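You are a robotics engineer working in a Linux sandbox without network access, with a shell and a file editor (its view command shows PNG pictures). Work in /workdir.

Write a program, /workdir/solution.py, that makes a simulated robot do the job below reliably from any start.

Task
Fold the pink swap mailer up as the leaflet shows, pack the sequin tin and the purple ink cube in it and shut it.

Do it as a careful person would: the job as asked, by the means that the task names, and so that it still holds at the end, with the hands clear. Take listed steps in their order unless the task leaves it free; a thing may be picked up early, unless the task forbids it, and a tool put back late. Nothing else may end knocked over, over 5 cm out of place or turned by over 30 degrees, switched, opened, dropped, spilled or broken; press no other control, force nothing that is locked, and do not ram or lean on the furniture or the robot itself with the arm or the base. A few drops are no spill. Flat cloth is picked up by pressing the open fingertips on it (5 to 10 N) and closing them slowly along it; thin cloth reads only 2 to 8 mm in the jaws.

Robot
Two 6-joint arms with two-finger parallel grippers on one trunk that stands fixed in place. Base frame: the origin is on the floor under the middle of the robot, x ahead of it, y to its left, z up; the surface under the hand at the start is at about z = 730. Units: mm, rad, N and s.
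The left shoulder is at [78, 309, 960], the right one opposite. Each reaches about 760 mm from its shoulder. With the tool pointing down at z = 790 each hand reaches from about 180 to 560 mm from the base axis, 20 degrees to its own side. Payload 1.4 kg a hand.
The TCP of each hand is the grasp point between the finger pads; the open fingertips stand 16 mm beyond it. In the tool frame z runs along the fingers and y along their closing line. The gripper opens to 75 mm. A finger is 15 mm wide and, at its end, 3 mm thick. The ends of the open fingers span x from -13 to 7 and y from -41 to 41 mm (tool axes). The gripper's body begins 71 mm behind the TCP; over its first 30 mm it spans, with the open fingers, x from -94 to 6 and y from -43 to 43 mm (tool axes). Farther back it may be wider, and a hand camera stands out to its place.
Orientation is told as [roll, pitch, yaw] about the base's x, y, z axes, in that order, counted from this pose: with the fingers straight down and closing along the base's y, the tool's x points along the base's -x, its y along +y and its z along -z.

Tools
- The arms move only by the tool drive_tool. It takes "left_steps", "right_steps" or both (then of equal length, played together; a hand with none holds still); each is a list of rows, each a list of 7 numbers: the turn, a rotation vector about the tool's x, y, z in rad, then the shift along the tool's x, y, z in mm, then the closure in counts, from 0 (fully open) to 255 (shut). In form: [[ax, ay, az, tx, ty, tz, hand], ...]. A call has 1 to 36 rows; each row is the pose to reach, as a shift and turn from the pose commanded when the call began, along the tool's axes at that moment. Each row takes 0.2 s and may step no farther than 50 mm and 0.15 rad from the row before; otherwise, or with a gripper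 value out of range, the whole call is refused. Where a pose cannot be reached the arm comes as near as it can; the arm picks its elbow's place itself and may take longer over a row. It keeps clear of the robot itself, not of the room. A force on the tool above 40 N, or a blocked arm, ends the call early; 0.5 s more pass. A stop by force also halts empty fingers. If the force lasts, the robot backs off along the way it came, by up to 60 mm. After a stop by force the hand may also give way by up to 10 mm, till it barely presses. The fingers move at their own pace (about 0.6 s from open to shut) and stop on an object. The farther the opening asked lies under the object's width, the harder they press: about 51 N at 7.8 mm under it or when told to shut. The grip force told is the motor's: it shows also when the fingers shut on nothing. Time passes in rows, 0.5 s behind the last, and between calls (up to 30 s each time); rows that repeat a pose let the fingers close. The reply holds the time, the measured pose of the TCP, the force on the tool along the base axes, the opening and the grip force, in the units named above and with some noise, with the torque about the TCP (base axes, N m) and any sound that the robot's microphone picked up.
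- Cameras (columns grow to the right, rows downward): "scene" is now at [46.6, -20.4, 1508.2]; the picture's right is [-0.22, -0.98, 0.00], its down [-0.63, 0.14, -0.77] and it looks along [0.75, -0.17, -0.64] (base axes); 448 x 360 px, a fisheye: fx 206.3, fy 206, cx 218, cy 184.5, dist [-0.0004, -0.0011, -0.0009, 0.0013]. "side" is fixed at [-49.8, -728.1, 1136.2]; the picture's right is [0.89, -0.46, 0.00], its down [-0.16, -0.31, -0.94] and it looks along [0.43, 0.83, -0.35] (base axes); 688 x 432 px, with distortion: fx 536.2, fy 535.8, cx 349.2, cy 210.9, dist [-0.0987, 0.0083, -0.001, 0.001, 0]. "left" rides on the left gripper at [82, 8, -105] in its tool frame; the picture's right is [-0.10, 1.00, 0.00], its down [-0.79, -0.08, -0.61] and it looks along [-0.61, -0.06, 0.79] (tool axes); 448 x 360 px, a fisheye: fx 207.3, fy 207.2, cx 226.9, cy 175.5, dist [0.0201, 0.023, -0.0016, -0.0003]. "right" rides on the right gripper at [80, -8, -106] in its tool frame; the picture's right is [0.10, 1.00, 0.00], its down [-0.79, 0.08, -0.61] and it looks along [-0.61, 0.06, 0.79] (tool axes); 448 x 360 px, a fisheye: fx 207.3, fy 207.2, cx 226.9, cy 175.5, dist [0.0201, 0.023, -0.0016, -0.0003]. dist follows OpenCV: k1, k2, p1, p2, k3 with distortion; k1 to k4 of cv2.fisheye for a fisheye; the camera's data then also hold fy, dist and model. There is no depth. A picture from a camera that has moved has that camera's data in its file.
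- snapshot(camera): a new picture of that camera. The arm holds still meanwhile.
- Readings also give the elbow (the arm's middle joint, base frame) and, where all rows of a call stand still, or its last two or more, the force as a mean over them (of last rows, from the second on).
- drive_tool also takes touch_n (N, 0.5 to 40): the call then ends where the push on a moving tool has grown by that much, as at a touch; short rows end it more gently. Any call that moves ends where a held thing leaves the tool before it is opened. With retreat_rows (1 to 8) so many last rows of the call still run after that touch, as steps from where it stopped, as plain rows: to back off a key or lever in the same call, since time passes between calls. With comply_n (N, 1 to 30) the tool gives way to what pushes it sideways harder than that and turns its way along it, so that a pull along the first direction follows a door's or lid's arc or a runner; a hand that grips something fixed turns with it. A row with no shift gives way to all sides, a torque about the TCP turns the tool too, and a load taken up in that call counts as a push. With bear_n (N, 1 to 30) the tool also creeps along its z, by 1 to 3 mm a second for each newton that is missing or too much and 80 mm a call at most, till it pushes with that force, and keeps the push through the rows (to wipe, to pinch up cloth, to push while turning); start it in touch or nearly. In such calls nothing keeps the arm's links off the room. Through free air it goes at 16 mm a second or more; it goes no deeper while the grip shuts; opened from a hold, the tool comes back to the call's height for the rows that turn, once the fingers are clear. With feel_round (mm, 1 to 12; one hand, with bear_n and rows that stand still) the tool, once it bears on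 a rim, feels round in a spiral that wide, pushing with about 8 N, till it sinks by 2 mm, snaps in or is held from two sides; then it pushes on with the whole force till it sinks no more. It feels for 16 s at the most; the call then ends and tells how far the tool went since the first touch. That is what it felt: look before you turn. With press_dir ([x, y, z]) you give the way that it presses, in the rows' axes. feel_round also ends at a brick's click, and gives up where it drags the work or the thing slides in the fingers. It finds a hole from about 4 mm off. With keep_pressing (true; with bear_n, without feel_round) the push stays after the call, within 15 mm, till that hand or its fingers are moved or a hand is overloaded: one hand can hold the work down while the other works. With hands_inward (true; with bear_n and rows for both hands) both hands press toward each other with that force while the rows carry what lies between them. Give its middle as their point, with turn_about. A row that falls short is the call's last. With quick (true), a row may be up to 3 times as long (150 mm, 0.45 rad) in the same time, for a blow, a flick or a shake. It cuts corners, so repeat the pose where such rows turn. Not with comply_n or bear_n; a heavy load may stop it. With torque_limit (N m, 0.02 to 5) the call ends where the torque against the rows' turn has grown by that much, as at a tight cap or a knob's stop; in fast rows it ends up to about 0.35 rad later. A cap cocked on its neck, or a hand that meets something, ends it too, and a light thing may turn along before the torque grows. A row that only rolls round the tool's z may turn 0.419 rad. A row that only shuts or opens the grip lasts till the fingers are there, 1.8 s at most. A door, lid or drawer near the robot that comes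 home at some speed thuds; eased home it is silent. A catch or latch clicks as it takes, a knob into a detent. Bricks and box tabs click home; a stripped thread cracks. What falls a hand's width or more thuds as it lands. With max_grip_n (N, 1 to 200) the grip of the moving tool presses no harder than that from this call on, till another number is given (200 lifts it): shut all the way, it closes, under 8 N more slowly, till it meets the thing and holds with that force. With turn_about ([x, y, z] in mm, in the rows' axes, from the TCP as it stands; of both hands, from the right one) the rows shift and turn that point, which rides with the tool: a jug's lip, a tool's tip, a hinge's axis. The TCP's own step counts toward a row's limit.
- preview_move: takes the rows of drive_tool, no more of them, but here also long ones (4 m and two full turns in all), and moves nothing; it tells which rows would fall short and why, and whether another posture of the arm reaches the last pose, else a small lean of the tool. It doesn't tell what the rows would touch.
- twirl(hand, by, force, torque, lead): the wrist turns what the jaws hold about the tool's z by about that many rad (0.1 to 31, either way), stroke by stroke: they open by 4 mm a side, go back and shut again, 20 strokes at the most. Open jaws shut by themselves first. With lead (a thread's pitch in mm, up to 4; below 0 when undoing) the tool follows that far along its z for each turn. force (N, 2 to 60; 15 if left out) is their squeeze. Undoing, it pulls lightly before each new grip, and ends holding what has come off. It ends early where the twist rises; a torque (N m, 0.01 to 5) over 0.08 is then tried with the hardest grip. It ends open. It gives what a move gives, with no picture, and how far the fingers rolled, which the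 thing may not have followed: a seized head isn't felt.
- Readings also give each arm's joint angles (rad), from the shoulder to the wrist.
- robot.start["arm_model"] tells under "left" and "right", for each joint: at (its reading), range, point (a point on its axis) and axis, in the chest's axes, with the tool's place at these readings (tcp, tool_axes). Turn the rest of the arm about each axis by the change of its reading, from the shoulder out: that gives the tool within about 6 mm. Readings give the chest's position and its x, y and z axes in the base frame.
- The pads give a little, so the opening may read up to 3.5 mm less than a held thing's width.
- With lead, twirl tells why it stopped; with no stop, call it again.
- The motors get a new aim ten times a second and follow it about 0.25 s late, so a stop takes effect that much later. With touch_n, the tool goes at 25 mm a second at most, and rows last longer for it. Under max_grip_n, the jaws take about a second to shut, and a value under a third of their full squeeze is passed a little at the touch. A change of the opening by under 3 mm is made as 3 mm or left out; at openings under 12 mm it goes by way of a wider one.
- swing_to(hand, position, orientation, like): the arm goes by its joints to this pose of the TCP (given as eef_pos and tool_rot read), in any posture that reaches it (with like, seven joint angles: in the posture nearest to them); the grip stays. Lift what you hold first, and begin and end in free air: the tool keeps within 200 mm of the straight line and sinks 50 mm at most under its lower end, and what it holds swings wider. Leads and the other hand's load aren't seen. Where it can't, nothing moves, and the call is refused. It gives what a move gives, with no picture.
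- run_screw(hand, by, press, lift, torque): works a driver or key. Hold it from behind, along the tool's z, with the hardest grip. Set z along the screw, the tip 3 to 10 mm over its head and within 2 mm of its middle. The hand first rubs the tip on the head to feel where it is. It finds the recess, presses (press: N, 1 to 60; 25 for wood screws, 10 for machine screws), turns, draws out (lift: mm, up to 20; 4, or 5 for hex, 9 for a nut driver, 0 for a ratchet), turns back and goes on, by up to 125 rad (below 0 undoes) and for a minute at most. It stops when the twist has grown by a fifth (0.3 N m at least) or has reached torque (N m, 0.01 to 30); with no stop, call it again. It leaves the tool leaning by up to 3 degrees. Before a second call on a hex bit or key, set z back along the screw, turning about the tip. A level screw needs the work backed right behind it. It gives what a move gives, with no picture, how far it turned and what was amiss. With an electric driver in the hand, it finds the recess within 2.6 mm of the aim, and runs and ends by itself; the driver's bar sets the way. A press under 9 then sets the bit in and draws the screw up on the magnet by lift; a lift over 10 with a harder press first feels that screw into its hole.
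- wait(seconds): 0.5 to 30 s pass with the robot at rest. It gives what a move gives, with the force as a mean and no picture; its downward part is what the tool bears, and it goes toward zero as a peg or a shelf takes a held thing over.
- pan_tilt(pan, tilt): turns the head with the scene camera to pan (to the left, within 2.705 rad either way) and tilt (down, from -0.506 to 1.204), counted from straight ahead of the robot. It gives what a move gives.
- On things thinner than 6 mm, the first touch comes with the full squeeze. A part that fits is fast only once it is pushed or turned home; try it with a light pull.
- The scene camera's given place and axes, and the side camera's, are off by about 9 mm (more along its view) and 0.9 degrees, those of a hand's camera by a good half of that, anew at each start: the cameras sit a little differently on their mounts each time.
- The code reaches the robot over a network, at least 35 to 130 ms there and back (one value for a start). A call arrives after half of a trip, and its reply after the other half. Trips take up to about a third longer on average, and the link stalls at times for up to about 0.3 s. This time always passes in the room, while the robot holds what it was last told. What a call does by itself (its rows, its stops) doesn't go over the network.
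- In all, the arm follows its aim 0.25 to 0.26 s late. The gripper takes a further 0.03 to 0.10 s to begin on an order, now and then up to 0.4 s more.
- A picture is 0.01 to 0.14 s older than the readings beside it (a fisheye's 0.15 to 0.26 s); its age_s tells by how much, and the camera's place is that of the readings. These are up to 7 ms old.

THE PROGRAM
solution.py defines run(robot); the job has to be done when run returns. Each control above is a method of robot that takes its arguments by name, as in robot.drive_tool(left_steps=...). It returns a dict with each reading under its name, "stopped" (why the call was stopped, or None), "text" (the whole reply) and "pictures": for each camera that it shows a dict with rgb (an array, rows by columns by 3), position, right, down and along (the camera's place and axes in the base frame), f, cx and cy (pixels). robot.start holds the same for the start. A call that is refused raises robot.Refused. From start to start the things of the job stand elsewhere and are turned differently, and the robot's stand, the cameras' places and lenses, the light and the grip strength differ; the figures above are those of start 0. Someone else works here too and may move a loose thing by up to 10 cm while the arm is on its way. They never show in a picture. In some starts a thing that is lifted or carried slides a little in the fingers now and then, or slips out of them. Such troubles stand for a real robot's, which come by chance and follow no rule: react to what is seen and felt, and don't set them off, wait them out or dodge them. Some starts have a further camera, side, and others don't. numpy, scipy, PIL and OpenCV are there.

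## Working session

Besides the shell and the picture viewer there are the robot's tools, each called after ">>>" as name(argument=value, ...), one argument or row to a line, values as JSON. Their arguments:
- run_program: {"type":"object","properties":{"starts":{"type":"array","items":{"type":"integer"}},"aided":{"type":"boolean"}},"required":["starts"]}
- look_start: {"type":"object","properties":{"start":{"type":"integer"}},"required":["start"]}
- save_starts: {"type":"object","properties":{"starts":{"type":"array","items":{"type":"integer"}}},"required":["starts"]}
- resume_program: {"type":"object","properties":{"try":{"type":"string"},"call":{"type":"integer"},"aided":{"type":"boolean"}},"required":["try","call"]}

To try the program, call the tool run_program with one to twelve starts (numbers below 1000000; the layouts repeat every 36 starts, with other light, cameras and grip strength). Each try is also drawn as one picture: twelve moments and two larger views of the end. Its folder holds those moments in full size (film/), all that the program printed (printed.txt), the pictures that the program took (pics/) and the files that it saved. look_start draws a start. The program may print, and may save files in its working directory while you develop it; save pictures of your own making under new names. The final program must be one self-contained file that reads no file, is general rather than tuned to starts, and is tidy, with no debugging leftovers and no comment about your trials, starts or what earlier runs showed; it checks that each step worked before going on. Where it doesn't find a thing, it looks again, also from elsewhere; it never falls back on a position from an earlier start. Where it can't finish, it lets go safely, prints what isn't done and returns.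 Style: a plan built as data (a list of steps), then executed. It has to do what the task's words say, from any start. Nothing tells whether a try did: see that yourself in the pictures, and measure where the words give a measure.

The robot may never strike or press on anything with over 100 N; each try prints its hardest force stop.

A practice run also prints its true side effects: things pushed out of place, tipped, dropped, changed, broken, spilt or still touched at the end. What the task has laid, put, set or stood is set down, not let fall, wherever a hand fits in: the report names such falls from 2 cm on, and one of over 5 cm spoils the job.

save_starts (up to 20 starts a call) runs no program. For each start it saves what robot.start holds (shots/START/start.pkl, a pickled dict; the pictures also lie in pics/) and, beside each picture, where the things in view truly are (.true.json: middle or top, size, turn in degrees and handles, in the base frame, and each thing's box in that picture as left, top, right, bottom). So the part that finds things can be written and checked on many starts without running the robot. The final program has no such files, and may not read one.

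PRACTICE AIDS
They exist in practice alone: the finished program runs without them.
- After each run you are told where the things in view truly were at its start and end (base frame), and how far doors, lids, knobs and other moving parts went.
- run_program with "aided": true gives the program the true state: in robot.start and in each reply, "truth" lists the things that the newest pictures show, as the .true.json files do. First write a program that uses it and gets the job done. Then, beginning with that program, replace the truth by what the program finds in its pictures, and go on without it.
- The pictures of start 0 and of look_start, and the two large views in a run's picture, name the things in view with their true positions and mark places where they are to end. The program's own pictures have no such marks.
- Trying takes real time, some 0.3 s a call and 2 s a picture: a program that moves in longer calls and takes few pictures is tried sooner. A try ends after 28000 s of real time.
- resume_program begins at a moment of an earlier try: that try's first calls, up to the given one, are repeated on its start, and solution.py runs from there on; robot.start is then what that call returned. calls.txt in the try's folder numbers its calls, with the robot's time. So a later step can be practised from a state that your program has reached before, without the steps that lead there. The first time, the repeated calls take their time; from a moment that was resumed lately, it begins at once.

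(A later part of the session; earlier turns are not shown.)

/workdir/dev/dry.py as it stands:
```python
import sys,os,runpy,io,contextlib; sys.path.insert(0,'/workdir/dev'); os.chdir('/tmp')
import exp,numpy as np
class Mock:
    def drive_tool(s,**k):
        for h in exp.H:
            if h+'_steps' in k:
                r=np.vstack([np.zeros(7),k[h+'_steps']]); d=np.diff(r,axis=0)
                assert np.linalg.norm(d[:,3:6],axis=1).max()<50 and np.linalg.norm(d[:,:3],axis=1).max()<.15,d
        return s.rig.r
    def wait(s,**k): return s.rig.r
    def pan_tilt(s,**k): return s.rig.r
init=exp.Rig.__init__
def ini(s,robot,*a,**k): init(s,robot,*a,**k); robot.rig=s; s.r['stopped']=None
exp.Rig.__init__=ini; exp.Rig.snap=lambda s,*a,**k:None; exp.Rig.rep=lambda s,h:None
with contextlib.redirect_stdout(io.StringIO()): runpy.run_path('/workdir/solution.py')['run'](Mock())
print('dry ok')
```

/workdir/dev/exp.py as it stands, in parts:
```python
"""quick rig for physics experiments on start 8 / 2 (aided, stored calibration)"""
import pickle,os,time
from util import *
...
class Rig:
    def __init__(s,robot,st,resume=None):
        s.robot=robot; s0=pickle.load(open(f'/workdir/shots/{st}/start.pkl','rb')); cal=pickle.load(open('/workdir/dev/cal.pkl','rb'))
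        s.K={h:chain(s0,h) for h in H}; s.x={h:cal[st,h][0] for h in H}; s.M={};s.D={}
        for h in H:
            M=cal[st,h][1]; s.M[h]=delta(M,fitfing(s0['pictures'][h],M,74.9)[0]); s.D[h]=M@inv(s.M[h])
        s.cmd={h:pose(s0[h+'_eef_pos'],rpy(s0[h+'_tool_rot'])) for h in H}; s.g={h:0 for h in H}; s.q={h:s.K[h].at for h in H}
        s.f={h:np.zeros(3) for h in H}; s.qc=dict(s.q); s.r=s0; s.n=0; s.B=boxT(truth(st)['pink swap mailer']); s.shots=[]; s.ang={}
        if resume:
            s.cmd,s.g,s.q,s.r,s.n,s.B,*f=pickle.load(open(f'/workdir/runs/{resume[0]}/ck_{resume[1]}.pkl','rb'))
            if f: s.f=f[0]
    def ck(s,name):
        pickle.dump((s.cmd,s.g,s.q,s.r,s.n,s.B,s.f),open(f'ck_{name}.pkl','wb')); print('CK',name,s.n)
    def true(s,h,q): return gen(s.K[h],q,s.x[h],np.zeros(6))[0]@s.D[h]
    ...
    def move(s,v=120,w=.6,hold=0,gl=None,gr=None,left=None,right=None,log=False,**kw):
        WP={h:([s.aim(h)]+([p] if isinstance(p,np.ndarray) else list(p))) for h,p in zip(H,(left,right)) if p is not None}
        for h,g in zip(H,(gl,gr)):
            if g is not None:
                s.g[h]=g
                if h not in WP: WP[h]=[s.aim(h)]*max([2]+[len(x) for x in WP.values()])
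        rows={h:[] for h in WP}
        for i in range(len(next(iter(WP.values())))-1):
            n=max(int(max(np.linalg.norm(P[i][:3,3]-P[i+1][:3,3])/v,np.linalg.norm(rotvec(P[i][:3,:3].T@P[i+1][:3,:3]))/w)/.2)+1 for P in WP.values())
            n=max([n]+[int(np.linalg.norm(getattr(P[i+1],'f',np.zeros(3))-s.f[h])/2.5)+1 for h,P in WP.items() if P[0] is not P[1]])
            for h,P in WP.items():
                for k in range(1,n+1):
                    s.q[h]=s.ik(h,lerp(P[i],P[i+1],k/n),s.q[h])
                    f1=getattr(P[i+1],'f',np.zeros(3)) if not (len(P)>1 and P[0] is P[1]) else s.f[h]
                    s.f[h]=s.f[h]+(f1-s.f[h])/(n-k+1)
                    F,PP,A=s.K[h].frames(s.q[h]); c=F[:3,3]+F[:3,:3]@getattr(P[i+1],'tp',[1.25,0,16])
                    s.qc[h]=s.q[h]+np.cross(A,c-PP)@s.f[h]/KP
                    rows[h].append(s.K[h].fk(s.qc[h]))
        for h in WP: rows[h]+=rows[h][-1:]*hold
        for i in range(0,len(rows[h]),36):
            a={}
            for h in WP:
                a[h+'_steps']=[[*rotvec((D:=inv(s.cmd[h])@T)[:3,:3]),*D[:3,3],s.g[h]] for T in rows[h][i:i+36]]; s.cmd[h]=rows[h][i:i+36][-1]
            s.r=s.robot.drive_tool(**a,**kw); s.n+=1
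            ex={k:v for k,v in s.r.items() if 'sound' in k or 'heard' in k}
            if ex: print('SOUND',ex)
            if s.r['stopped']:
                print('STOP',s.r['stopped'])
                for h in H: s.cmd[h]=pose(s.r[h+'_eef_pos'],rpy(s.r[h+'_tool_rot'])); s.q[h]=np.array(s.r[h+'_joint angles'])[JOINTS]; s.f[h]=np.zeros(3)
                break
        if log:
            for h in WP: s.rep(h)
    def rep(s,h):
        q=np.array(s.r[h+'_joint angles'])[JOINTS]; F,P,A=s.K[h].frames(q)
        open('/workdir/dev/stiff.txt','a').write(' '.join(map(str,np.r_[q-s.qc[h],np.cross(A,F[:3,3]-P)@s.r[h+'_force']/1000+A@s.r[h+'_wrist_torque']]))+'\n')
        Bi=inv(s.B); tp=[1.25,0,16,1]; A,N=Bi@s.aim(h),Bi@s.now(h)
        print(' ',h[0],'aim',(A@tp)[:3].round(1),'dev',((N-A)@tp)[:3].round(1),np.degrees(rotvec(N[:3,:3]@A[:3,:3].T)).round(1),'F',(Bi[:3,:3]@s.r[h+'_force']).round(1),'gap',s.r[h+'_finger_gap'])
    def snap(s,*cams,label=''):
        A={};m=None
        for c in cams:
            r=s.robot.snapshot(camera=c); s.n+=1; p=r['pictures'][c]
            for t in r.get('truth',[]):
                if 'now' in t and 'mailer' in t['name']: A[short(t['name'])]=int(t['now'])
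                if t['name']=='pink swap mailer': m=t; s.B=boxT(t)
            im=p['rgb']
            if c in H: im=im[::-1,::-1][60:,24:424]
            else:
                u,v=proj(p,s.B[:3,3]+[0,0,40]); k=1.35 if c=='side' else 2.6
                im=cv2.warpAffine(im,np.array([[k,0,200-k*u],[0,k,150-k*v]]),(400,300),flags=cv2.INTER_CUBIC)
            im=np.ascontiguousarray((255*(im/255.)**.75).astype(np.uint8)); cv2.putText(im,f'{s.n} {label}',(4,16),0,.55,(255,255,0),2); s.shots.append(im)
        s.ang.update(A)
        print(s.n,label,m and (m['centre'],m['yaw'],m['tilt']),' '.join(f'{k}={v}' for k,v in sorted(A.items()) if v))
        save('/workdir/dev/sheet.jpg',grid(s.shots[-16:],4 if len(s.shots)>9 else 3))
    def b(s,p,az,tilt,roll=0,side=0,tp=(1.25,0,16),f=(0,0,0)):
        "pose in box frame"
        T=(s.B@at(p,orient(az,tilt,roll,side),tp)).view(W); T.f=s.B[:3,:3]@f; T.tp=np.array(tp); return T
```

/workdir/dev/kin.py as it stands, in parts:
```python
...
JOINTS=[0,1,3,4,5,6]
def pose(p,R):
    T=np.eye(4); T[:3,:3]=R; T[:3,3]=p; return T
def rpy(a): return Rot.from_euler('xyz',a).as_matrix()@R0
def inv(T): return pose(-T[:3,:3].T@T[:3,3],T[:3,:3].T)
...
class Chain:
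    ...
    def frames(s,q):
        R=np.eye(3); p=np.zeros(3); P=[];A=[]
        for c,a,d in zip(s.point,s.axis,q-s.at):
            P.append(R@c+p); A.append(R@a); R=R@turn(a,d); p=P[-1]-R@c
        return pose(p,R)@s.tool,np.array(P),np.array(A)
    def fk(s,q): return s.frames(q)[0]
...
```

```bash
cd /workdir && cat >> dev/kin.py <<'E'
BALLS=[np.array(b,float) for b in (
 [(1,0,10,7),(-6,0,-14,13),(-20,0,-45,24),(-6,32,-78,10),(-6,-32,-78,10),(-86,33,-78,11),(-86,-33,-78,11),(-44,0,-85,32),(-44,0,-120,33),(-44,0,-155,33),(10,0,-120,10),(35,0,-120,7),(60,0,-120,7),(88,0,-118,18)],
 [(3,12,65,39),(3,-12,65,39),(72,12,19,22),(72,-12,19,22),(72,12,-15,22),(72,-12,-15,22),(35,0,17,31)],
 [(-50,0,0,34),(-100,0,10,34),(-160,0,12,40),(-220,0,0,36)])]
RAD=np.concatenate([b[:,3] for b in BALLS])
def balls(k,q):
    F,P,A=k.frames(q); u=P[3]-P[2]; u/=np.linalg.norm(u)
    w=(F@[-44,0,-166,1])[:3]; x=(P[4]-w)/39.5; z=(P[3]-w)/74.2; y=np.cross(z,x)
    return np.vstack([BALLS[0][:,:3]@F[:3,:3].T+F[:3,3],BALLS[1][:,:3]@[x,y,z]+w,BALLS[2][:,:3]@[u,y,np.cross(u,y)]+P[3]])
def gap_arms(a,b): return (np.linalg.norm(a[:,None]-b,axis=2)-RAD-RAD[:,None]).min()
def gap_slab(a):
    u,v=a[:,0]-164,a[:,2]-865
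    return (np.hypot(np.maximum(u,0),np.maximum(v,0))+np.minimum(np.maximum(u,v),0)-RAD).min()
def gap_table(a): return (a[3:,2]-RAD[3:]-730).min()
E
python3 - <<'E'
s=open('/workdir/dev/exp.py').read()
s=s.replace("        for h in WP: rows[h]+=rows[h][-1:]*hold","""            a,b=[balls(s.K[h],s.q[h]) for h in H]; G=np.array([gap_arms(a,b),gap_slab(a),gap_slab(b),gap_table(a),gap_table(b)])
            if G.min()<15: print('NEAR',s.n,G.round(),file=sys.stderr)
        for h in WP: rows[h]+=rows[h][-1:]*hold""").replace("import pickle,os,time","import pickle,os,time,sys")
s=s.replace("            if s.r['stopped']:","""            for k,t in s.r.items():
                if 'out of reach' in k:
                    print('SHORT',k[:5],t[:120]); h=k.split()[0]; s.cmd[h]=pose(s.r[h+'_eef_pos'],rpy(s.r[h+'_tool_rot'])); s.q[h]=np.array(s.r[h+'_joint angles'])[JOINTS]; s.f[h]=np.zeros(3)
            if s.r['stopped']:""")
s=s.replace("Bi=inv(s.B); tp=[1.25,0,16,1];","Bi=inv(s.B); tp=np.r_[s.tp[h],1];").replace("s.shots=[];","s.shots=[]; s.tp={};")
s=s.replace("c=F[:3,3]+F[:3,:3]@getattr(P[i+1],'tp',[1.25,0,16])","s.tp[h]=getattr(P[i+1],'tp',[1.25,0,16]); c=F[:3,3]+F[:3,:3]@s.tp[h]")
open('/workdir/dev/exp.py','w').write(s)
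E
cat > solution.py <<'E'
import sys; sys.path.insert(0,'/workdir/dev')
from exp import *
def run(robot):
    R=Rig(robot,8,('015_start8','front'))
    tp=(1.25,2.3,16); Y=-68
    P=lambda x,z,f=(0,0,0),t=0:R.b([x,Y,z],180,t,-90,tp=tp,f=f)
    def A(a,r,N=0,t=0,T=0):
        c,s=np.cos(np.radians(a)),np.sin(np.radians(a)); return P(78.5+r*c,r*s+.3,(-N*c-T*s,0,-N*s+T*c),t)
    R.move(right=[R.b([30,-104,50],90,4,90),P(130,50)])
    L=lambda x,y,z,f=0:R.b([x,y,z],40,20,f=(0,0,-f))
    R.move(left=[R.b([30,44,20],0,30),L(-40,Y,20)])
    R.move(left=[L(-40,Y,3),L(-40,Y,3,18)],v=50)
    R.move(right=[P(130,12)])
    R.snap('right'); R.ck('ear')
    R.move(right=[P(130,0),P(130,0,(0,0,-3)),P(124.5,0,(-3,0,-3)),P(124.5,0,(-3,0,-1.5))],v=30,log=True)
    R.move(right=[A(a,46,3,0,.7) for a in (0,10,20)],v=20,log=True)
    R.snap('right')
    for a0 in (30,50,70):
        R.move(right=[A(a,46,3,(a-20)/3,.7) for a in (a0,a0+10)],v=20,log=True)
        R.snap('right')
    R.move(right=[A(90,46,0,20),P(135,50,t=20)],v=50)
    R.snap('right',label='rel')
    robot.wait(seconds=20);R.n+=1
    R.snap('right',label='20s')
E
python3 dev/dry.py
```

```text
dry okNEAR 30 [45. 48. -4. 73. 83.]
NEAR 31 [ 46.  48. -10.  73.  71.]
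NEAR 31 [ 46.  48. -10.  73.  71.]
NEAR 31 [ 40.  48. -10.  73.  71.]
NEAR 31 [ 40.  48. -10.  73.  71.]
NEAR 32 [ 40.  48. -10.  73.  72.]
NEAR 32 [38. 48. -6. 73. 80.]
NEAR 32 [36. 48.  0. 73. 88.]
NEAR 33 [44. 48.  6. 73. 95.]
NEAR 33 [ 52.  48.  12.  73. 101.]
```

```bash
cd /workdir && python3 - <<'E'
s=open('solution.py').read()
s=s.replace("""    R.move(right=[R.b([30,-104,50],90,4,90),P(130,50)])
""","""    R.move(left=[R.b([30,44,20],0,30),R.b([15,70,20],20,20)],right=[R.b([30,-104,50],90,4,90),P(130,90)])
    D=lambda y,z,f=(0,0,0):R.b([15,y,z],20,20,f=f)
    R.move(left=[D(70,3),D(70,3,(0,0,-5)),D(70,3,(0,3,-5)),D(125,3,(0,3,-5)),D(115,3,(0,0,-5)),D(115,20)],v=50)
    R.snap('right')
""").replace("R.move(left=[R.b([30,44,20],0,30),L(-40,Y,20)])","R.move(left=[L(-40,Y,20)],right=[P(130,50)])")
open('solution.py','w').write(s)
E
python3 dev/dry.py 2>/dev/null
```

```text
dry ok
```

>>> resume_program(
  try="015_start8",
  call=27,
  aided=true,
)

```text
start 8: the program ran to its end; ended at 69 s after 20 calls; force stops 0; side effects: none; picture: runs/021_start8/film.png
truly, at the start (base frame, mm): pink swap mailer middle [347.0, 42.0, 731.0], turned -96.0 degrees; sequin tin middle [397.0, -184.0, 739.0], turned -117.0 degrees; pink swap mailer inside top [351.0, 42.0, 732.0], turned -96.0 degrees; purple ink cube middle [545.0, 195.0, 739.0], turned 31.0 degrees; pink swap mailer right inner wall middle [331.0, -114.0, 731.0], turned to -0.0 degrees (shut 90.0, open 0.0); pink swap mailer right wall top middle [334.0, -88.0, 731.0], turned to -0.0 degrees (shut 90.0, open 0.0); pink swap mailer right outer wall middle [336.0, -62.0, 731.0], turned to -0.0 degrees (shut 90.0, open 0.0); pink swap mailer left inner wall middle [363.0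, 198.0, 731.0], turned to -0.0 degrees (shut 90.0, open 0.0); pink swap mailer left wall top middle [360.0, 173.0, 731.0], turned to -0.0 degrees (shut 90.0, open 0.0); pink swap mailer right front ear middle [264.0, -50.0, 731.0], turned to -0.0 degrees (shut 90.0, open 0.0); pink swap mailer left outer wall middle [357.0, 147.0, 731.0], turned to -0.0 degrees (shut 90.0, open 0.0); pink swap mailer left front ear middle [284.0, 149.0, 731.0], turned to -0.0 degrees (shut 90.0, open 0.0); pink swap mailer right back ear middle [410.0, -65.0, 731.0], turned to 0.0 degrees (shut 90.0, open 0.0); pink swap mailer left back ear middle [430.0, 134.0, 731.0], turned to 0.0 degrees (shut 90.0, open 0.0); pink swap mailer front wall middle [273.0, 50.0, 731.0], turned to 0.0 degrees (shut 90.0, open 0.0); pink swap mailer right lid wing middle [488.0, -63.0, 731.0], turned to 0.0 degrees (shut 90.0, open 0.0)
truly, at the end (base frame, mm): pink swap mailer middle [344.0, 35.0, 731.0], turned -96.0 degrees; sequin tin middle [397.0, -184.0, 739.0], turned -117.0 degrees; pink swap mailer inside top [348.0, 35.0, 732.0], turned -96.0 degrees; purple ink cube middle [545.0, 195.0, 739.0], turned 31.0 degrees; pink swap mailer back wall middle [419.0, 27.0, 731.0], turned to 0.0 degrees (shut 90.0, open 0.0); pink swap mailer right front ear middle [260.0, -57.0, 731.0], turned to 0.0 degrees (shut 90.0, open 0.0); pink swap mailer lid middle [492.0, 19.0, 731.0], turned to 0.0 degrees (shut 90.0, open 0.0); pink swap mailer right back ear middle [406.0, -73.0, 731.0], turned to 0.0 degrees (shut 90.0, open 0.0); pink swap mailer left back ear middle [428.0, 127.0, 731.0], turned to 0.0 degrees (shut 90.0, open 0.0); pink swap mailer right outer wall middle [333.0, -69.0, 731.0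], turned to 0.0 degrees (shut 90.0, open 0.0); pink swap mailer front wall middle [270.0, 43.0, 731.0], turned to 0.0 degrees (shut 90.0, open 0.0); pink swap mailer left outer wall middle [356.0, 139.0, 731.0], turned to 0.0 degrees (shut 90.0, open 0.0); pink swap mailer right lid wing middle [484.0, -71.0, 731.0], turned to 0.0 degrees (shut 90.0, open 0.0); pink swap mailer left lid wing middle [504.0, 108.0, 731.0], turned to 0.0 degrees (shut 90.0, open 0.0); pink swap mailer right wall top middle [330.0, -95.0, 731.0], turned to -0.0 degrees (shut 90.0, open 0.0); pink swap mailer left wall top middle [359.0, 165.0, 731.0], turned to 0.0 degrees (shut 90.0, open 0.0)
truly, parts that move: pink swap mailer right inner wall turns from 90 (shut) to 0 (open) degrees: -0 at the start, -0 to -0 on the way, -0 at the end; pink swap mailer right wall top turns from 90 (shut) to 0 (open) degrees: -0 at the start, -0 to -0 on the way, -0 at the end; pink swap mailer right outer wall turns from 90 (shut) to 0 (open) degrees: -0 at the start, -0 to -0 on the way, 0 at the end; pink swap mailer left inner wall turns from 90 (shut) to 0 (open) degrees: -0 at the start, -0 to -0 on the way, -0 at the end; pink swap mailer left wall top turns from 90 (shut) to 0 (open) degrees: -0 at the start, -0 to -0 on the way, 0 at the end; pink swap mailer right front ear turns from 90 (shut) to 0 (open) degrees: -0 at the start, -0 to -0 on the way, 0 at the end; pink swap mailer left outer wall turns from 90 (shut) to 0 (open) degrees: -0 at the start, -0 to -0 on the way, 0 at the end; pink swap mailer left front ear turns from 90 (shut) to 0 (open) degrees: -0 at the start, -0 to -0 on the way, 0 at the end
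SHORT right row 13 (row 13: the arm would meet the other arm; short by 6.0 mm and 0.087 rad)
NEAR 28 [ 12. 212.  51.  76. 140.]
NEAR 28 [ 12. 212.  51.  76. 140.]
NEAR 28 [ 12. 212.  51.  76. 140.]
SHORT left  row 1 (row 1: the arm would meet the other arm; short by 6.0 mm and 0.0 rad)
30  ([344.0, 35.0, 731.0], -96.0, 0) 
SHORT left  row 1 (row 1: the arm would meet the other arm; short by 12.0 mm and 0.035 rad)
SHORT right row 1 (row 1: the arm would meet the other arm; short by 5.0 mm and 0.07 rad)
STOP stopped in row 1 (left hand): the arm was blocked (forearm on the other arm); the commanded pose is now the measured one
NEAR 31 [-22.  47.  50.  73. 140.]
NEAR 31 [-22.  47.  50.  73. 140.]
SHORT left  row 3 (row 3: the arm would meet the other arm; short by 7.0 mm and 0.017 rad)
NEAR 32 [ 23. 196.  -5.  84.  83.]
SHORT right row 1 (row 1: the arm would meet the other arm; short by 11.0 mm and 0.105 rad)
34  ([344.0, 35.0, 731.0], -96.0, 0) 
CK ear 34
NEAR 34 [ 14. 196. -11.  84.  71.]
NEAR 34 [ 14. 196. -11.  84.  71.]
NEAR 34 [ 12. 196. -11.  84.  71.]
NEAR 34 [ 12. 196. -11.  84.  71.]
SHORT right row 1 (row 1: the arm would meet the other arm; short by 6.0 mm and 0.052 rad)
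  r aim [  85. -109.   67.] dev [0. 0. 0.] [-0.  0.  0.] F [-0.3 -2.3  0.6] gap 0.0
NEAR 35 [ 12. 196. -11.  84.  72.]
NEAR 35 [ 18. 196.  -7.  84.  80.]
NEAR 35 [ 24. 196.  -0.  84.  88.]
SHORT right row 1 (row 1: the arm would meet the other arm; short by 4.0 mm and 0.035 rad)
  r aim [  85. -109.   67.] dev [0. 0. 0.] [-0.  0.  0.] F [-0.5 -1.7 -0.5] gap 0.0
37  ([344.0, 35.0, 731.0], -96.0, 0) 
NEAR 37 [ 30. 196.   6.  84.  95.]
NEAR 37 [ 29. 196.  11.  84. 101.]
SHORT right row 1 (row 1: the arm would meet the other arm; short by 4.0 mm and 0.052 rad)
  r aim [  85. -109.   67.] dev [0. 0. 0.] [-0.  0.  0.] F [ 0.4 -1.8 -0.7] gap 0.0
39  ([344.0, 35.0, 731.0], -96.0, 0) 
SHORT right row 1 (row 1: the arm would meet the other arm; short by 4.0 mm and 0.052 rad)
  r aim [  85. -109.   67.] dev [0. 0. 0.] [-0.  0.  0.] F [ 0.7 -1.7  0.1] gap 0.0
41  ([344.0, 35.0, 731.0], -96.0, 0) 
SHORT right row 1 (row 1: the arm would meet the other arm; short by 4.0 mm and 0.07 rad)
  r aim [  85. -109.   67.] dev [0. 0. 0.] [-0.  0.  0.] F [-0.6 -1.9 -0.4] gap 0.0
43  ([344.0, 35.0, 731.0], -96.0, 0) 
SHORT right row 1 (row 1: the arm would meet the other arm; short by 7.0 mm and 0.105 rad)
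45 rel ([344.0, 35.0, 731.0], -96.0, 0) 
47 20s ([344.0, 35.0, 731.0], -96.0, 0)
```

View /workdir/dev/sheet.jpg

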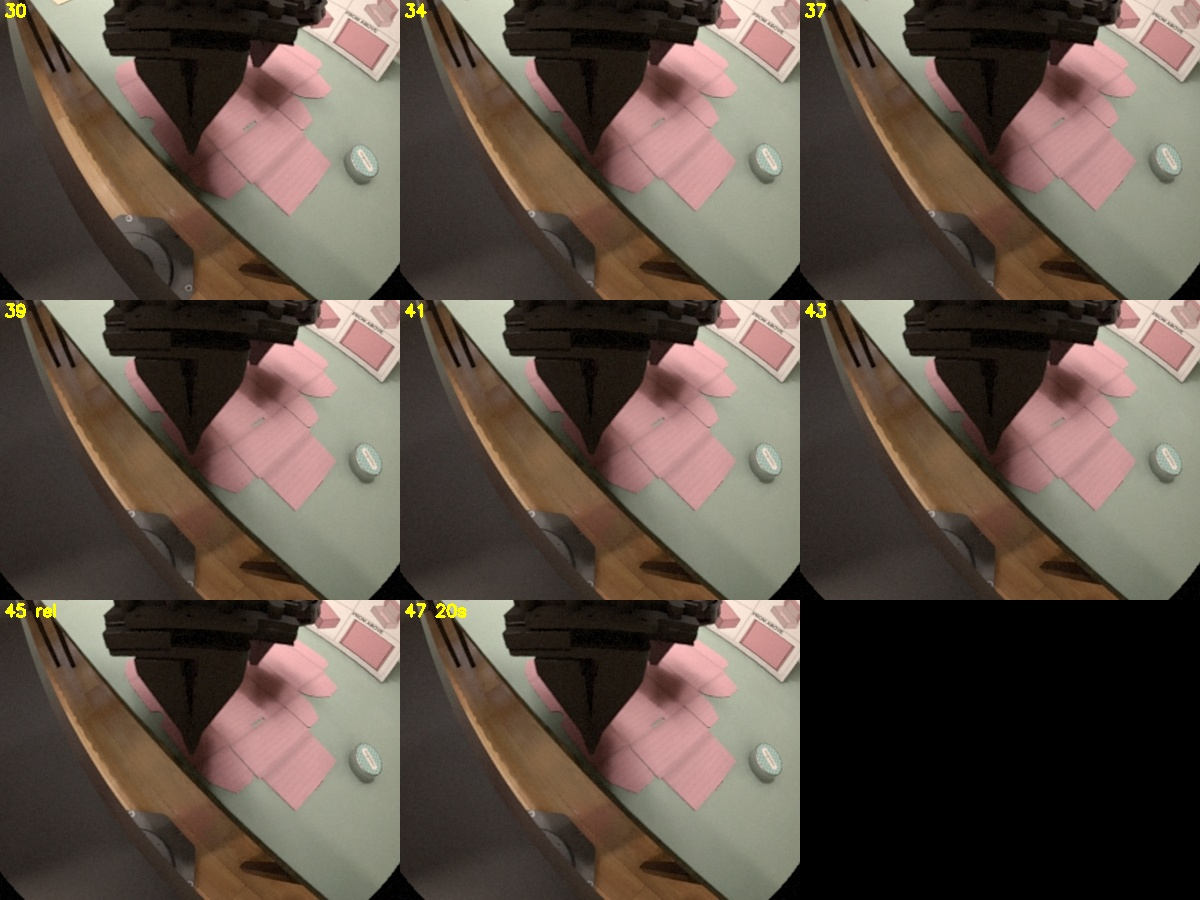

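```bash
cd /workdir && python3 - <<'E'
s=open('/workdir/dev/exp.py').read()
s=s.replace("""            a,b=[balls(s.K[h],s.q[h]) for h in H]; G=np.array([gap_arms(a,b),gap_slab(a),gap_slab(b),gap_table(a),gap_table(b)])
            if G.min()<15: print('NEAR',s.n,G.round(),file=sys.stderr)
""","""        G=[]
        for k in range(len(rows[h])):
            a,b=[balls(s.K[h],QQ[h][k] if h in WP else s.q[h]) for h in H]; G.append([gap_arms(a,b),gap_slab(a),gap_slab(b),gap_table(a)+15,gap_table(b)+15])
        if np.min(G)<12: print('NEAR line',sys._getframe(1).f_lineno,np.min(G,0).round(),file=sys.stderr)
""").replace("rows={h:[] for h in WP}","rows={h:[] for h in WP}; QQ={h:[] for h in WP}").replace("rows[h].append(s.K[h].fk(s.qc[h]))","rows[h].append(s.K[h].fk(s.qc[h])); QQ[h].append(s.qc[h])")
s=s.replace("print('SHORT',k[:5],t[:120]); h=k.split()[0]; s.cmd[h]=pose(s.r[h+'_eef_pos'],rpy(s.r[h+'_tool_rot'])); s.q[h]=np.array(s.r[h+'_joint angles'])[JOINTS]; s.f[h]=np.zeros(3)","raise SystemError('SHORT '+k[:5]+t[:120])")
open('/workdir/dev/exp.py','w').write(s)
E
cat > solution.py <<'E'
import sys; sys.path.insert(0,'/workdir/dev')
from exp import *
def run(robot):
    R=Rig(robot,8,('007_start8','held'))
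    tp=(1.25,2.3,16); Y=-68
    P=lambda x,z,f=(0,0,0),t=0:R.b([x,Y,z],180,t,-90,tp=tp,f=f)
    def A(a,r,N=0,t=0,T=0):
        c,s=np.cos(np.radians(a)),np.sin(np.radians(a)); return P(78.5+r*c,r*s+.3,(-N*c-T*s,0,-N*s+T*c),t)
    D=lambda y,z,f=(0,0,0):R.b([15,y,z],20,25,f=f)
    R.move(left=[R.b([-30,0,20],20,25),D(70,20)],gl=255)
    R.move(left=[D(70,3),D(70,3,(0,0,-5)),D(70,3,(0,3,-5)),D(125,3,(0,3,-5)),D(115,3,(0,0,-5)),D(115,20)],v=50)
    R.snap('right')
    L=lambda x,y,z,f=0:R.b([x,y,z],15,30,f=(0,0,-f))
    R.move(left=[L(-40,Y,20)],right=[P(130,50)])
    R.move(left=[L(-40,Y,3),L(-40,Y,3,18)],v=50)
    R.move(right=[P(130,12)])
    R.snap('right'); R.ck('ear')
    R.move(right=[P(130,0),P(130,0,(0,0,-3)),P(124.5,0,(-3,0,-3)),P(124.5,0,(-3,0,-1.5))],v=30,log=True)
    R.move(right=[A(a,46,3,0,.7) for a in (0,10,20)],v=20,log=True)
    R.snap('right')
    for a0 in (30,50,70):
        R.move(right=[A(a,46,3,(a-20)/3,.7) for a in (a0,a0+10)],v=20,log=True)
        R.snap('right')
    R.move(right=[A(90,46,0,20),P(135,50,t=20)],v=50)
    R.snap('right',label='rel')
    robot.wait(seconds=20);R.n+=1
    R.snap('right',label='20s')
E
python3 dev/dry.py
```

```text
dry okNEAR line 16 [83. 75. -5. 67. 98.]
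NEAR line 18 [ 70.  75. -14.  67.  83.]
NEAR line 19 [67. 75. -6. 67. 92.]
NEAR line 22 [ 72.  75.   5.  67. 110.]
```

>>> resume_program(
  try="007_start8",
  call=20,
  aided=true,
)

```text
start 8: the program ran to its end; ended at 66 s after 20 calls; force stops 0; side effects: swap box front is still touched; picture: runs/022_start8/film.png
truly, at the start (base frame, mm): pink swap mailer middle [347.0, 42.0, 731.0], turned -96.0 degrees; sequin tin middle [397.0, -184.0, 739.0], turned -117.0 degrees; pink swap mailer inside top [351.0, 42.0, 732.0], turned -96.0 degrees; purple ink cube middle [545.0, 195.0, 739.0], turned 31.0 degrees; pink swap mailer right inner wall middle [331.0, -114.0, 731.0], turned to -0.0 degrees (shut 90.0, open 0.0); pink swap mailer right wall top middle [334.0, -88.0, 731.0], turned to -0.0 degrees (shut 90.0, open 0.0); pink swap mailer right outer wall middle [336.0, -62.0, 731.0], turned to -0.0 degrees (shut 90.0, open 0.0); pink swap mailer left inner wall middle [363.0, 198.0, 731.0], turned to -0.0 degrees (shut 90.0, open 0.0); pink swap mailer left wall top middle [360.0, 173.0, 731.0], turned to -0.0 degrees (shut 90.0, open 0.0); pink swap mailer right front ear middle [264.0, -50.0, 731.0], turned to -0.0 degrees (shut 90.0, open 0.0); pink swap mailer left outer wall middle [357.0, 147.0, 731.0], turned to -0.0 degrees (shut 90.0, open 0.0); pink swap mailer left front ear middle [284.0, 149.0, 731.0], turned to -0.0 degrees (shut 90.0, open 0.0); pink swap mailer right back ear middle [410.0, -65.0, 731.0], turned to 0.0 degrees (shut 90.0, open 0.0); pink swap mailer left back ear middle [430.0, 134.0, 731.0], turned to 0.0 degrees (shut 90.0, open 0.0); pink swap mailer front wall middle [273.0, 50.0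, 731.0], turned to 0.0 degrees (shut 90.0, open 0.0); pink swap mailer right lid wing middle [488.0, -63.0, 731.0], turned to 0.0 degrees (shut 90.0, open 0.0)
truly, at the end (base frame, mm): pink swap mailer middle [392.0, 35.0, 731.0], turned -98.0 degrees; sequin tin middle [397.0, -184.0, 739.0], turned -117.0 degrees; pink swap mailer inside top [396.0, 35.0, 732.0], turned -98.0 degrees; purple ink cube middle [545.0, 195.0, 739.0], turned 31.0 degrees; pink swap mailer front wall middle [318.0, 46.0, 731.0], turned to 0.0 degrees (shut 90.0, open 0.0); pink swap mailer left front ear middle [334.0, 145.0, 731.0], turned to 0.0 degrees (shut 90.0, open 0.0); pink swap mailer right front ear middle [304.0, -53.0, 731.0], turned to 0.0 degrees (shut 90.0, open 0.0); pink swap mailer right wall top middle [373.0, -95.0, 731.0], turned to -0.0 degrees (shut 90.0, open 0.0); pink swap mailer right inner wall middle [369.0, -120.0, 731.0], turned to -0.0 degrees (shut 90.0, open 0.0); pink swap mailer left outer wall middle [407.0, 139.0, 731.0], turned to 0.0 degrees (shut 90.0, open 0.0); pink swap mailer right outer wall middle [376.0, -69.0, 731.0], turned to 0.0 degrees (shut 90.0, open 0.0); pink swap mailer left wall top middle [411.0, 165.0, 731.0], turned to 0.0 degrees (shut 90.0, open 0.0); pink swap mailer left inner wall middle [414.0, 191.0, 731.0], turned to 0.0 degrees (shut 90.0, open 0.0); pink swap mailer back wall middle [466.0, 24.0, 731.0], turned to -0.0 degrees (shut 90.0, open 0.0); pink swap mailer left back ear middle [479.0, 124.0, 731.0], turned to 0.0 degrees (shut 90.0, open 0.0); pink swap mailer right back ear middle [450.0, -75.0, 731.0], turned to 0.0 degrees (shut 90.0, open 0.0)
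truly, parts that move: pink swap mailer right inner wall turns from 90 (shut) to 0 (open) degrees: -0 at the start, -0 to -0 on the way, -0 at the end; pink swap mailer right wall top turns from 90 (shut) to 0 (open) degrees: -0 at the start, -0 to -0 on the way, -0 at the end; pink swap mailer right outer wall turns from 90 (shut) to 0 (open) degrees: -0 at the start, -0 to -0 on the way, 0 at the end; pink swap mailer left inner wall turns from 90 (shut) to 0 (open) degrees: -0 at the start, -0 to -0 on the way, 0 at the end; pink swap mailer left wall top turns from 90 (shut) to 0 (open) degrees: -0 at the start, -0 to -0 on the way, 0 at the end; pink swap mailer right front ear turns from 90 (shut) to 0 (open) degrees: -0 at the start, -0 to 0.4 on the way, 0 at the end; pink swap mailer left outer wall turns from 90 (shut) to 0 (open) degrees: -0 at the start, -0 to -0 on the way, 0 at the end; pink swap mailer left front ear turns from 90 (shut) to 0 (open) degrees: -0 at the start, -0 to -0 on the way, 0 at the end
23  ([392.0, 35.0, 731.0], -98.0, 0) 
27  ([392.0, 35.0, 731.0], -98.0, 0) 
CK ear 27
  r aim [124.5 -68.   -0. ] dev [-3.4  1.8  0.1] [-0.   1.2 -0.1] F [ 3.2 -0.5  0.2] gap 0.0
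  r aim [121.7 -68.   16. ] dev [-16.    5.6   0.2] [ 1.1  3.3 -0. ] F [ 1.   0.5 -0.2] gap 0.0
30  ([392.0, 35.0, 731.0], -98.0, 0) 
  r aim [113.7 -68.   29.9] dev [-15.8   5.6  -0.5] [ 0.9  2.9 -0.3] F [-1.4  0.5 -0.3] gap 0.0
32  ([392.0, 35.0, 731.0], -98.0, 0) 
  r aim [101.5 -68.   40.1] dev [-8.2  2.2 -2.8] [ 0.5  1.1 -0.1] F [-0.4  0.2 -0.4] gap 0.0
34  ([392.0, 35.0, 731.0], -98.0, 0) 
  r aim [ 86.5 -68.   45.6] dev [ 1.2 -1.1 -6.6] [ 0.1 -0.9  0.1] F [-0.2  0.2 -0.1] gap 0.0
36  ([392.0, 35.0, 731.0], -98.0, 0) 
38 rel ([392.0, 35.0, 731.0], -98.0, 0) 
40 20s ([392.0, 35.0, 731.0], -98.0, 0)
```

View /workdir/dev/sheet.jpg

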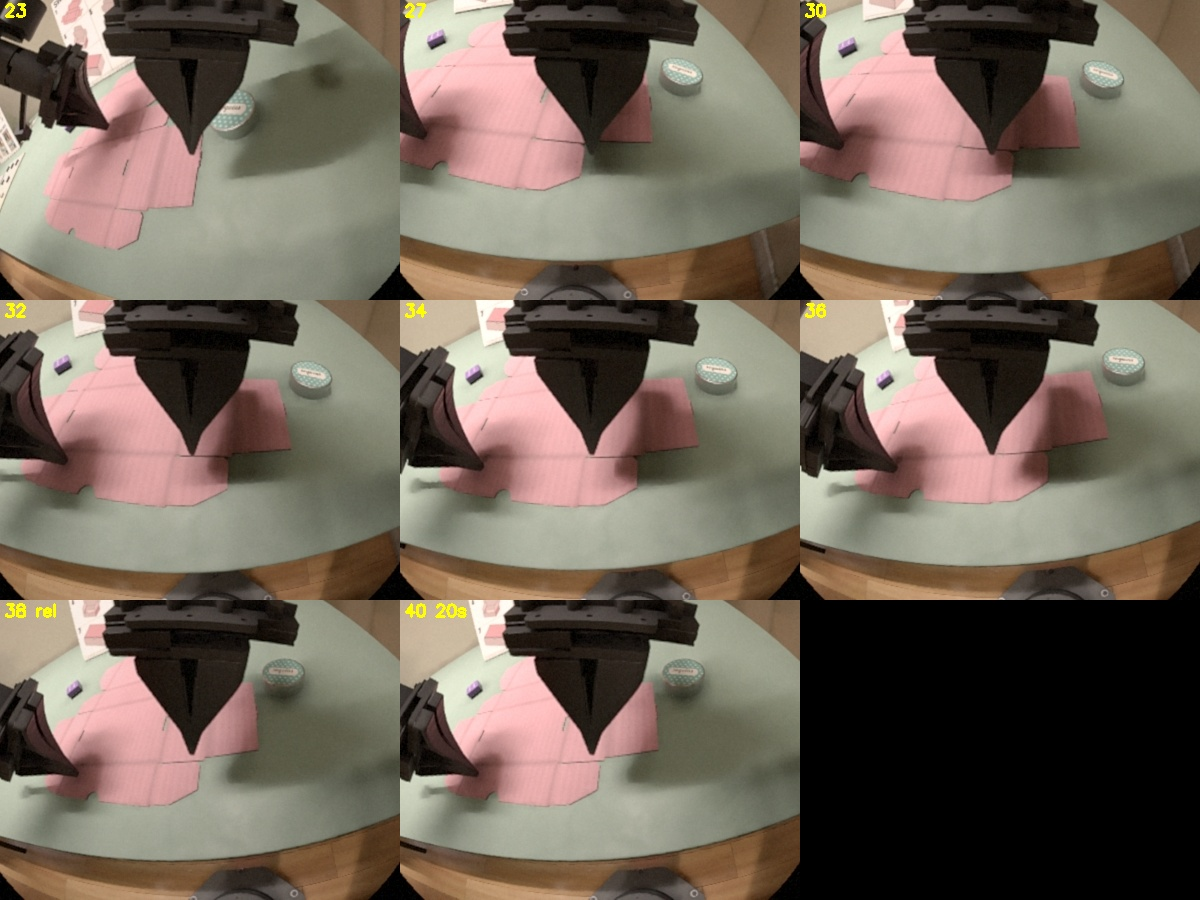

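```bash
cd /workdir && cat > solution.py <<'E'
import sys; sys.path.insert(0,'/workdir/dev')
from exp import *
def run(robot):
    R=Rig(robot,8,('022_start8','ear'))
    Y=-68
    for g,ty,t,N in ((128,-18.4,4,2.5),(128,-18.4,4,4),(128,-18.4,1,4),(128,-18.4,4,6),(255,2.3,0,5),(255,2.3,6,5)):
        P=lambda x,z,f=(0,0,0):R.b([x,Y,z],180,t,-90,tp=(1.25,ty,16),f=f)
        def A(a,r,T=0):
            c,s=np.cos(np.radians(a)),np.sin(np.radians(a)); return P(78.5+r*c,r*s+.3,(-N*c-T*s,0,-N*s+T*c))
        R.move(right=[P(130,12)],gr=g,hold=2)
        R.move(right=[P(130,0),P(130,0,(0,0,-3)),P(124.5,0,(-3,0,-3)),P(124.5,0,(-N,0,-3))],v=30,log=True)
        R.move(right=[A(a,46,.3) for a in (0,10)],v=20)
        R.snap('right')
        R.move(right=[A(a,46,.5) for a in (20,30)],v=20,log=True)
        R.snap('right')
        R.move(right=[P(135,25)])
E
python3 dev/dry.py
```

```text
dry ok
```

>>> resume_program(
  try="022_start8",
  call=27,
  aided=true,
)

```text
start 8: the program ran to its end; ended at 82 s after 42 calls; force stops 0; side effects: swap box front is still touched; picture: runs/023_start8/film.png
truly, at the start (base frame, mm): pink swap mailer middle [347.0, 42.0, 731.0], turned -96.0 degrees; sequin tin middle [397.0, -184.0, 739.0], turned -117.0 degrees; pink swap mailer inside top [351.0, 42.0, 732.0], turned -96.0 degrees; purple ink cube middle [545.0, 195.0, 739.0], turned 31.0 degrees; pink swap mailer right inner wall middle [331.0, -114.0, 731.0], turned to -0.0 degrees (shut 90.0, open 0.0); pink swap mailer right wall top middle [334.0, -88.0, 731.0], turned to -0.0 degrees (shut 90.0, open 0.0); pink swap mailer right outer wall middle [336.0, -62.0, 731.0], turned to -0.0 degrees (shut 90.0, open 0.0); pink swap mailer left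 inner wall middle [363.0, 198.0, 731.0], turned to -0.0 degrees (shut 90.0, open 0.0); pink swap mailer left wall top middle [360.0, 173.0, 731.0], turned to -0.0 degrees (shut 90.0, open 0.0); pink swap mailer right front ear middle [264.0, -50.0, 731.0], turned to -0.0 degrees (shut 90.0, open 0.0); pink swap mailer left outer wall middle [357.0, 147.0, 731.0], turned to -0.0 degrees (shut 90.0, open 0.0); pink swap mailer left front ear middle [284.0, 149.0, 731.0], turned to -0.0 degrees (shut 90.0, open 0.0); pink swap mailer right back ear middle [410.0, -65.0, 731.0], turned to 0.0 degrees (shut 90.0, open 0.0); pink swap mailer left back ear middle [430.0, 134.0, 731.0], turned to 0.0 degrees (shut 90.0, open 0.0); pink swap mailer front wall middle [273.0, 50.0, 731.0], turned to 0.0 degrees (shut 90.0, open 0.0); pink swap mailer right lid wing middle [488.0, -63.0, 731.0], turned to 0.0 degrees (shut 90.0, open 0.0)
truly, at the end (base frame, mm): pink swap mailer middle [392.0, 36.0, 731.0], turned -98.0 degrees; sequin tin middle [397.0, -184.0, 739.0], turned -117.0 degrees; pink swap mailer inside top [396.0, 35.0, 732.0], turned -98.0 degrees; purple ink cube middle [545.0, 195.0, 739.0], turned 31.0 degrees; pink swap mailer front wall middle [318.0, 46.0, 731.0], turned to 0.0 degrees (shut 90.0, open 0.0); pink swap mailer right front ear middle [305.0, -50.0, 743.0], turned to 32.9 degrees (shut 90.0, open 0.0); pink swap mailer left front ear middle [334.0, 145.0, 731.0], turned to 0.0 degrees (shut 90.0, open 0.0); pink swap mailer right wall top middle [373.0, -94.0, 731.0], turned to -0.0 degrees (shut 90.0, open 0.0); pink swap mailer right inner wall middle [369.0, -120.0, 731.0], turned to -0.0 degrees (shut 90.0, open 0.0); pink swap mailer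 right outer wall middle [377.0, -68.0, 731.0], turned to 0.0 degrees (shut 90.0, open 0.0); pink swap mailer left outer wall middle [407.0, 140.0, 731.0], turned to 0.0 degrees (shut 90.0, open 0.0); pink swap mailer left wall top middle [411.0, 166.0, 731.0], turned to -0.0 degrees (shut 90.0, open 0.0); pink swap mailer left inner wall middle [414.0, 191.0, 731.0], turned to -0.0 degrees (shut 90.0, open 0.0); pink swap mailer right back ear middle [450.0, -74.0, 731.0], turned to 0.0 degrees (shut 90.0, open 0.0); pink swap mailer back wall middle [466.0, 25.0, 731.0], turned to -0.0 degrees (shut 90.0, open 0.0); pink swap mailer left back ear middle [479.0, 124.0, 731.0], turned to 0.0 degrees (shut 90.0, open 0.0)
truly, parts that move: pink swap mailer right inner wall turns from 90 (shut) to 0 (open) degrees: -0 at the start, -0 to -0 on the way, -0 at the end; pink swap mailer right wall top turns from 90 (shut) to 0 (open) degrees: -0 at the start, -0 to -0 on the way, -0 at the end; pink swap mailer right outer wall turns from 90 (shut) to 0 (open) degrees: -0 at the start, -0 to -0 on the way, 0 at the end; pink swap mailer left inner wall turns from 90 (shut) to 0 (open) degrees: -0 at the start, -0 to -0 on the way, -0 at the end; pink swap mailer left wall top turns from 90 (shut) to 0 (open) degrees: -0 at the start, -0 to -0 on the way, -0 at the end; pink swap mailer right front ear turns from 90 (shut) to 0 (open) degrees: -0 at the start, -0 to 67.6 on the way, 32.9 at the end; pink swap mailer left outer wall turns from 90 (shut) to 0 (open) degrees: -0 at the start, -0 to -0 on the way, 0 at the end; pink swap mailer left front ear turns from 90 (shut) to 0 (open) degrees: -0 at the start, -0 to -0 on the way, 0 at the end
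  r aim [124.5 -68.   -0. ] dev [-2.6  2.2 -0.4] [ 0.3  0.7 -0.1] F [ 3.7 -0.3  2.8] gap 37.2
31  ([392.0, 35.0, 731.0], -98.0, 0) RFE=6
  r aim [118.3 -68.   23.3] dev [-9.8  3.2 -2.4] [ 0.7  1.9 -0. ] F [ 2.7 -0.8  0.2] gap 37.0
33  ([392.0, 35.0, 731.0], -98.0, 0) RFE=3
  r aim [124.5 -68.   -0. ] dev [-3.2  0.9 -0.6] [ 0.3  0.9 -0.4] F [ 4.4 -2.5  2.4] gap 37.5
38  ([392.0, 35.0, 731.0], -98.0, 0) RFE=11
  r aim [118.3 -68.   23.3] dev [-3.6  1.9 -2.9] [ 0.3  0.9 -0.3] F [2.6 0.5 0.5] gap 37.2
40  ([392.0, 35.0, 731.0], -98.0, 0) RFE=31
  r aim [124.5 -68.   -0. ] dev [-3.5  1.6  0.7] [ 0.2  1.  -0. ] F [3.5 1.  3.3] gap 37.2
45  ([392.0, 35.0, 731.0], -98.0, 0) RFE=7
  r aim [118.3 -68.   23.3] dev [-1.7  0.6 -3.4] [0.2 0.4 0.1] F [3.3 0.5 1.3] gap 37.2
47  ([392.0, 35.0, 731.0], -98.0, 0) RFE=27
  r aim [124.5 -68.   -0. ] dev [-4.6  1.8 -0. ] [ 0.2  1.  -0.2] F [4.2 1.6 2.2] gap 37.5
52  ([392.0, 35.0, 731.0], -98.0, 0) RFE=15
  r aim [118.3 -68.   23.3] dev [-22.9   6.5  -1.1] [1.3 4.8 0. ] F [ 0.2  0.7 -0.5] gap 37.0
54  ([392.0, 35.0, 731.0], -98.0, 0) RFE=62
  r aim [124.5 -68.   -0. ] dev [-4.9  0.3 -0.3] [ 0.2  1.6 -0.3] F [4.2 0.3 2. ] gap 0.0
59  ([392.0, 36.0, 731.0], -98.0, 0) RFE=37
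  r aim [118.3 -68.   23.3] dev [-18.3   2.8  -0.2] [ 0.1  4.1 -0.1] F [ 1.3 -0.1  1.5] gap 0.0
61  ([392.0, 36.0, 731.0], -98.0, 0) RFE=62
  r aim [124.5 -68.   -0. ] dev [-8.1  3.1  1.7] [ 0.7  2.1 -0. ] F [ 4.8 -0.7  1.8] gap 0.0
66  ([392.0, 36.0, 731.0], -98.0, 0) RFE=46
  r aim [118.3 -68.   23.3] dev [-23.4   6.9   2.2] [1.2 5.1 0.1] F [ 0.3  0.  -0.4] gap 0.0
68  ([392.0, 36.0, 731.0], -98.0, 0) RFE=67
```

```bash
cd /workdir && python3 - <<'E'
s=open('/workdir/dev/exp.py').read()
s=s.replace("    def ck(s,name):\n        pickle.dump((s.cmd,s.g,s.q,s.r,s.n,s.B,s.f),open(f'ck_{name}.pkl','wb')); print('CK',name,s.n)","    def ck(s,name=None):\n        pickle.dump((s.cmd,s.g,s.q,s.r,s.n,s.B,s.f),open(f'ck_{name or s.n}.pkl','wb'))\n        if name: print('CK',name,s.n)\n    def wait(s,t): s.robot.wait(seconds=t); s.n+=1")
s=s.replace("        if log:\n","        s.ck()\n        if log:\n").replace("        s.ang.update(A)\n","        s.ang.update(A); s.ck()\n")
open('/workdir/dev/exp.py','w').write(s)
E
cat > solution.py <<'E'
import sys; sys.path.insert(0,'/workdir/dev')
from exp import *
def run(robot):
    R=Rig(robot,8,('022_start8','ear'))
    Y=-68; ty=-18.4
    P=lambda x,z,f=(0,0,0),t=3:R.b([x,Y,z],180,t,-90,tp=(1.25,ty,16),f=f)
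    def A(a,r,N=0,T=0,t=3):
        c,s=np.cos(np.radians(a)),np.sin(np.radians(a)); return P(78.5+r*c,r*s+.3,(-N*c-T*s,0,-N*s+T*c),t)
    for top in (30,50):
        R.move(right=[P(130,12)],gr=128,hold=2)
        R.move(right=[P(130,0),P(130,0,(0,0,-3)),P(124.5,0,(-3,0,-3)),P(124.5,0,(-4,0,-3))],v=30)
        R.move(right=[A(a,46,4,.4) for a in range(0,top+1,10)],v=20,log=True)
        R.snap('right')
        R.move(right=[A(top,46),P(135,35)])
        R.snap('right',label='rel')
    ty=2.3
    R.move(right=[P(135,12,t=30),P(130,4,t=30),A(20,35,t=30)],gr=255)
    a0=30
    for top in (70,90,110,130,150,170):
        R.move(right=[A(a,35,t=30) for a in range(a0,top+1,10)],v=50,log=True)
        R.snap('right')
        a0=top-60 if top>80 else 20
        R.move(right=[A(a,38,t=30) for a in range(top,a0-1,-10)],v=80)
        R.snap('right',label='rel')
        if top==110: R.wait(30); R.snap('right',label='30s')
E
python3 dev/dry.py
```

```text
dry ok
```

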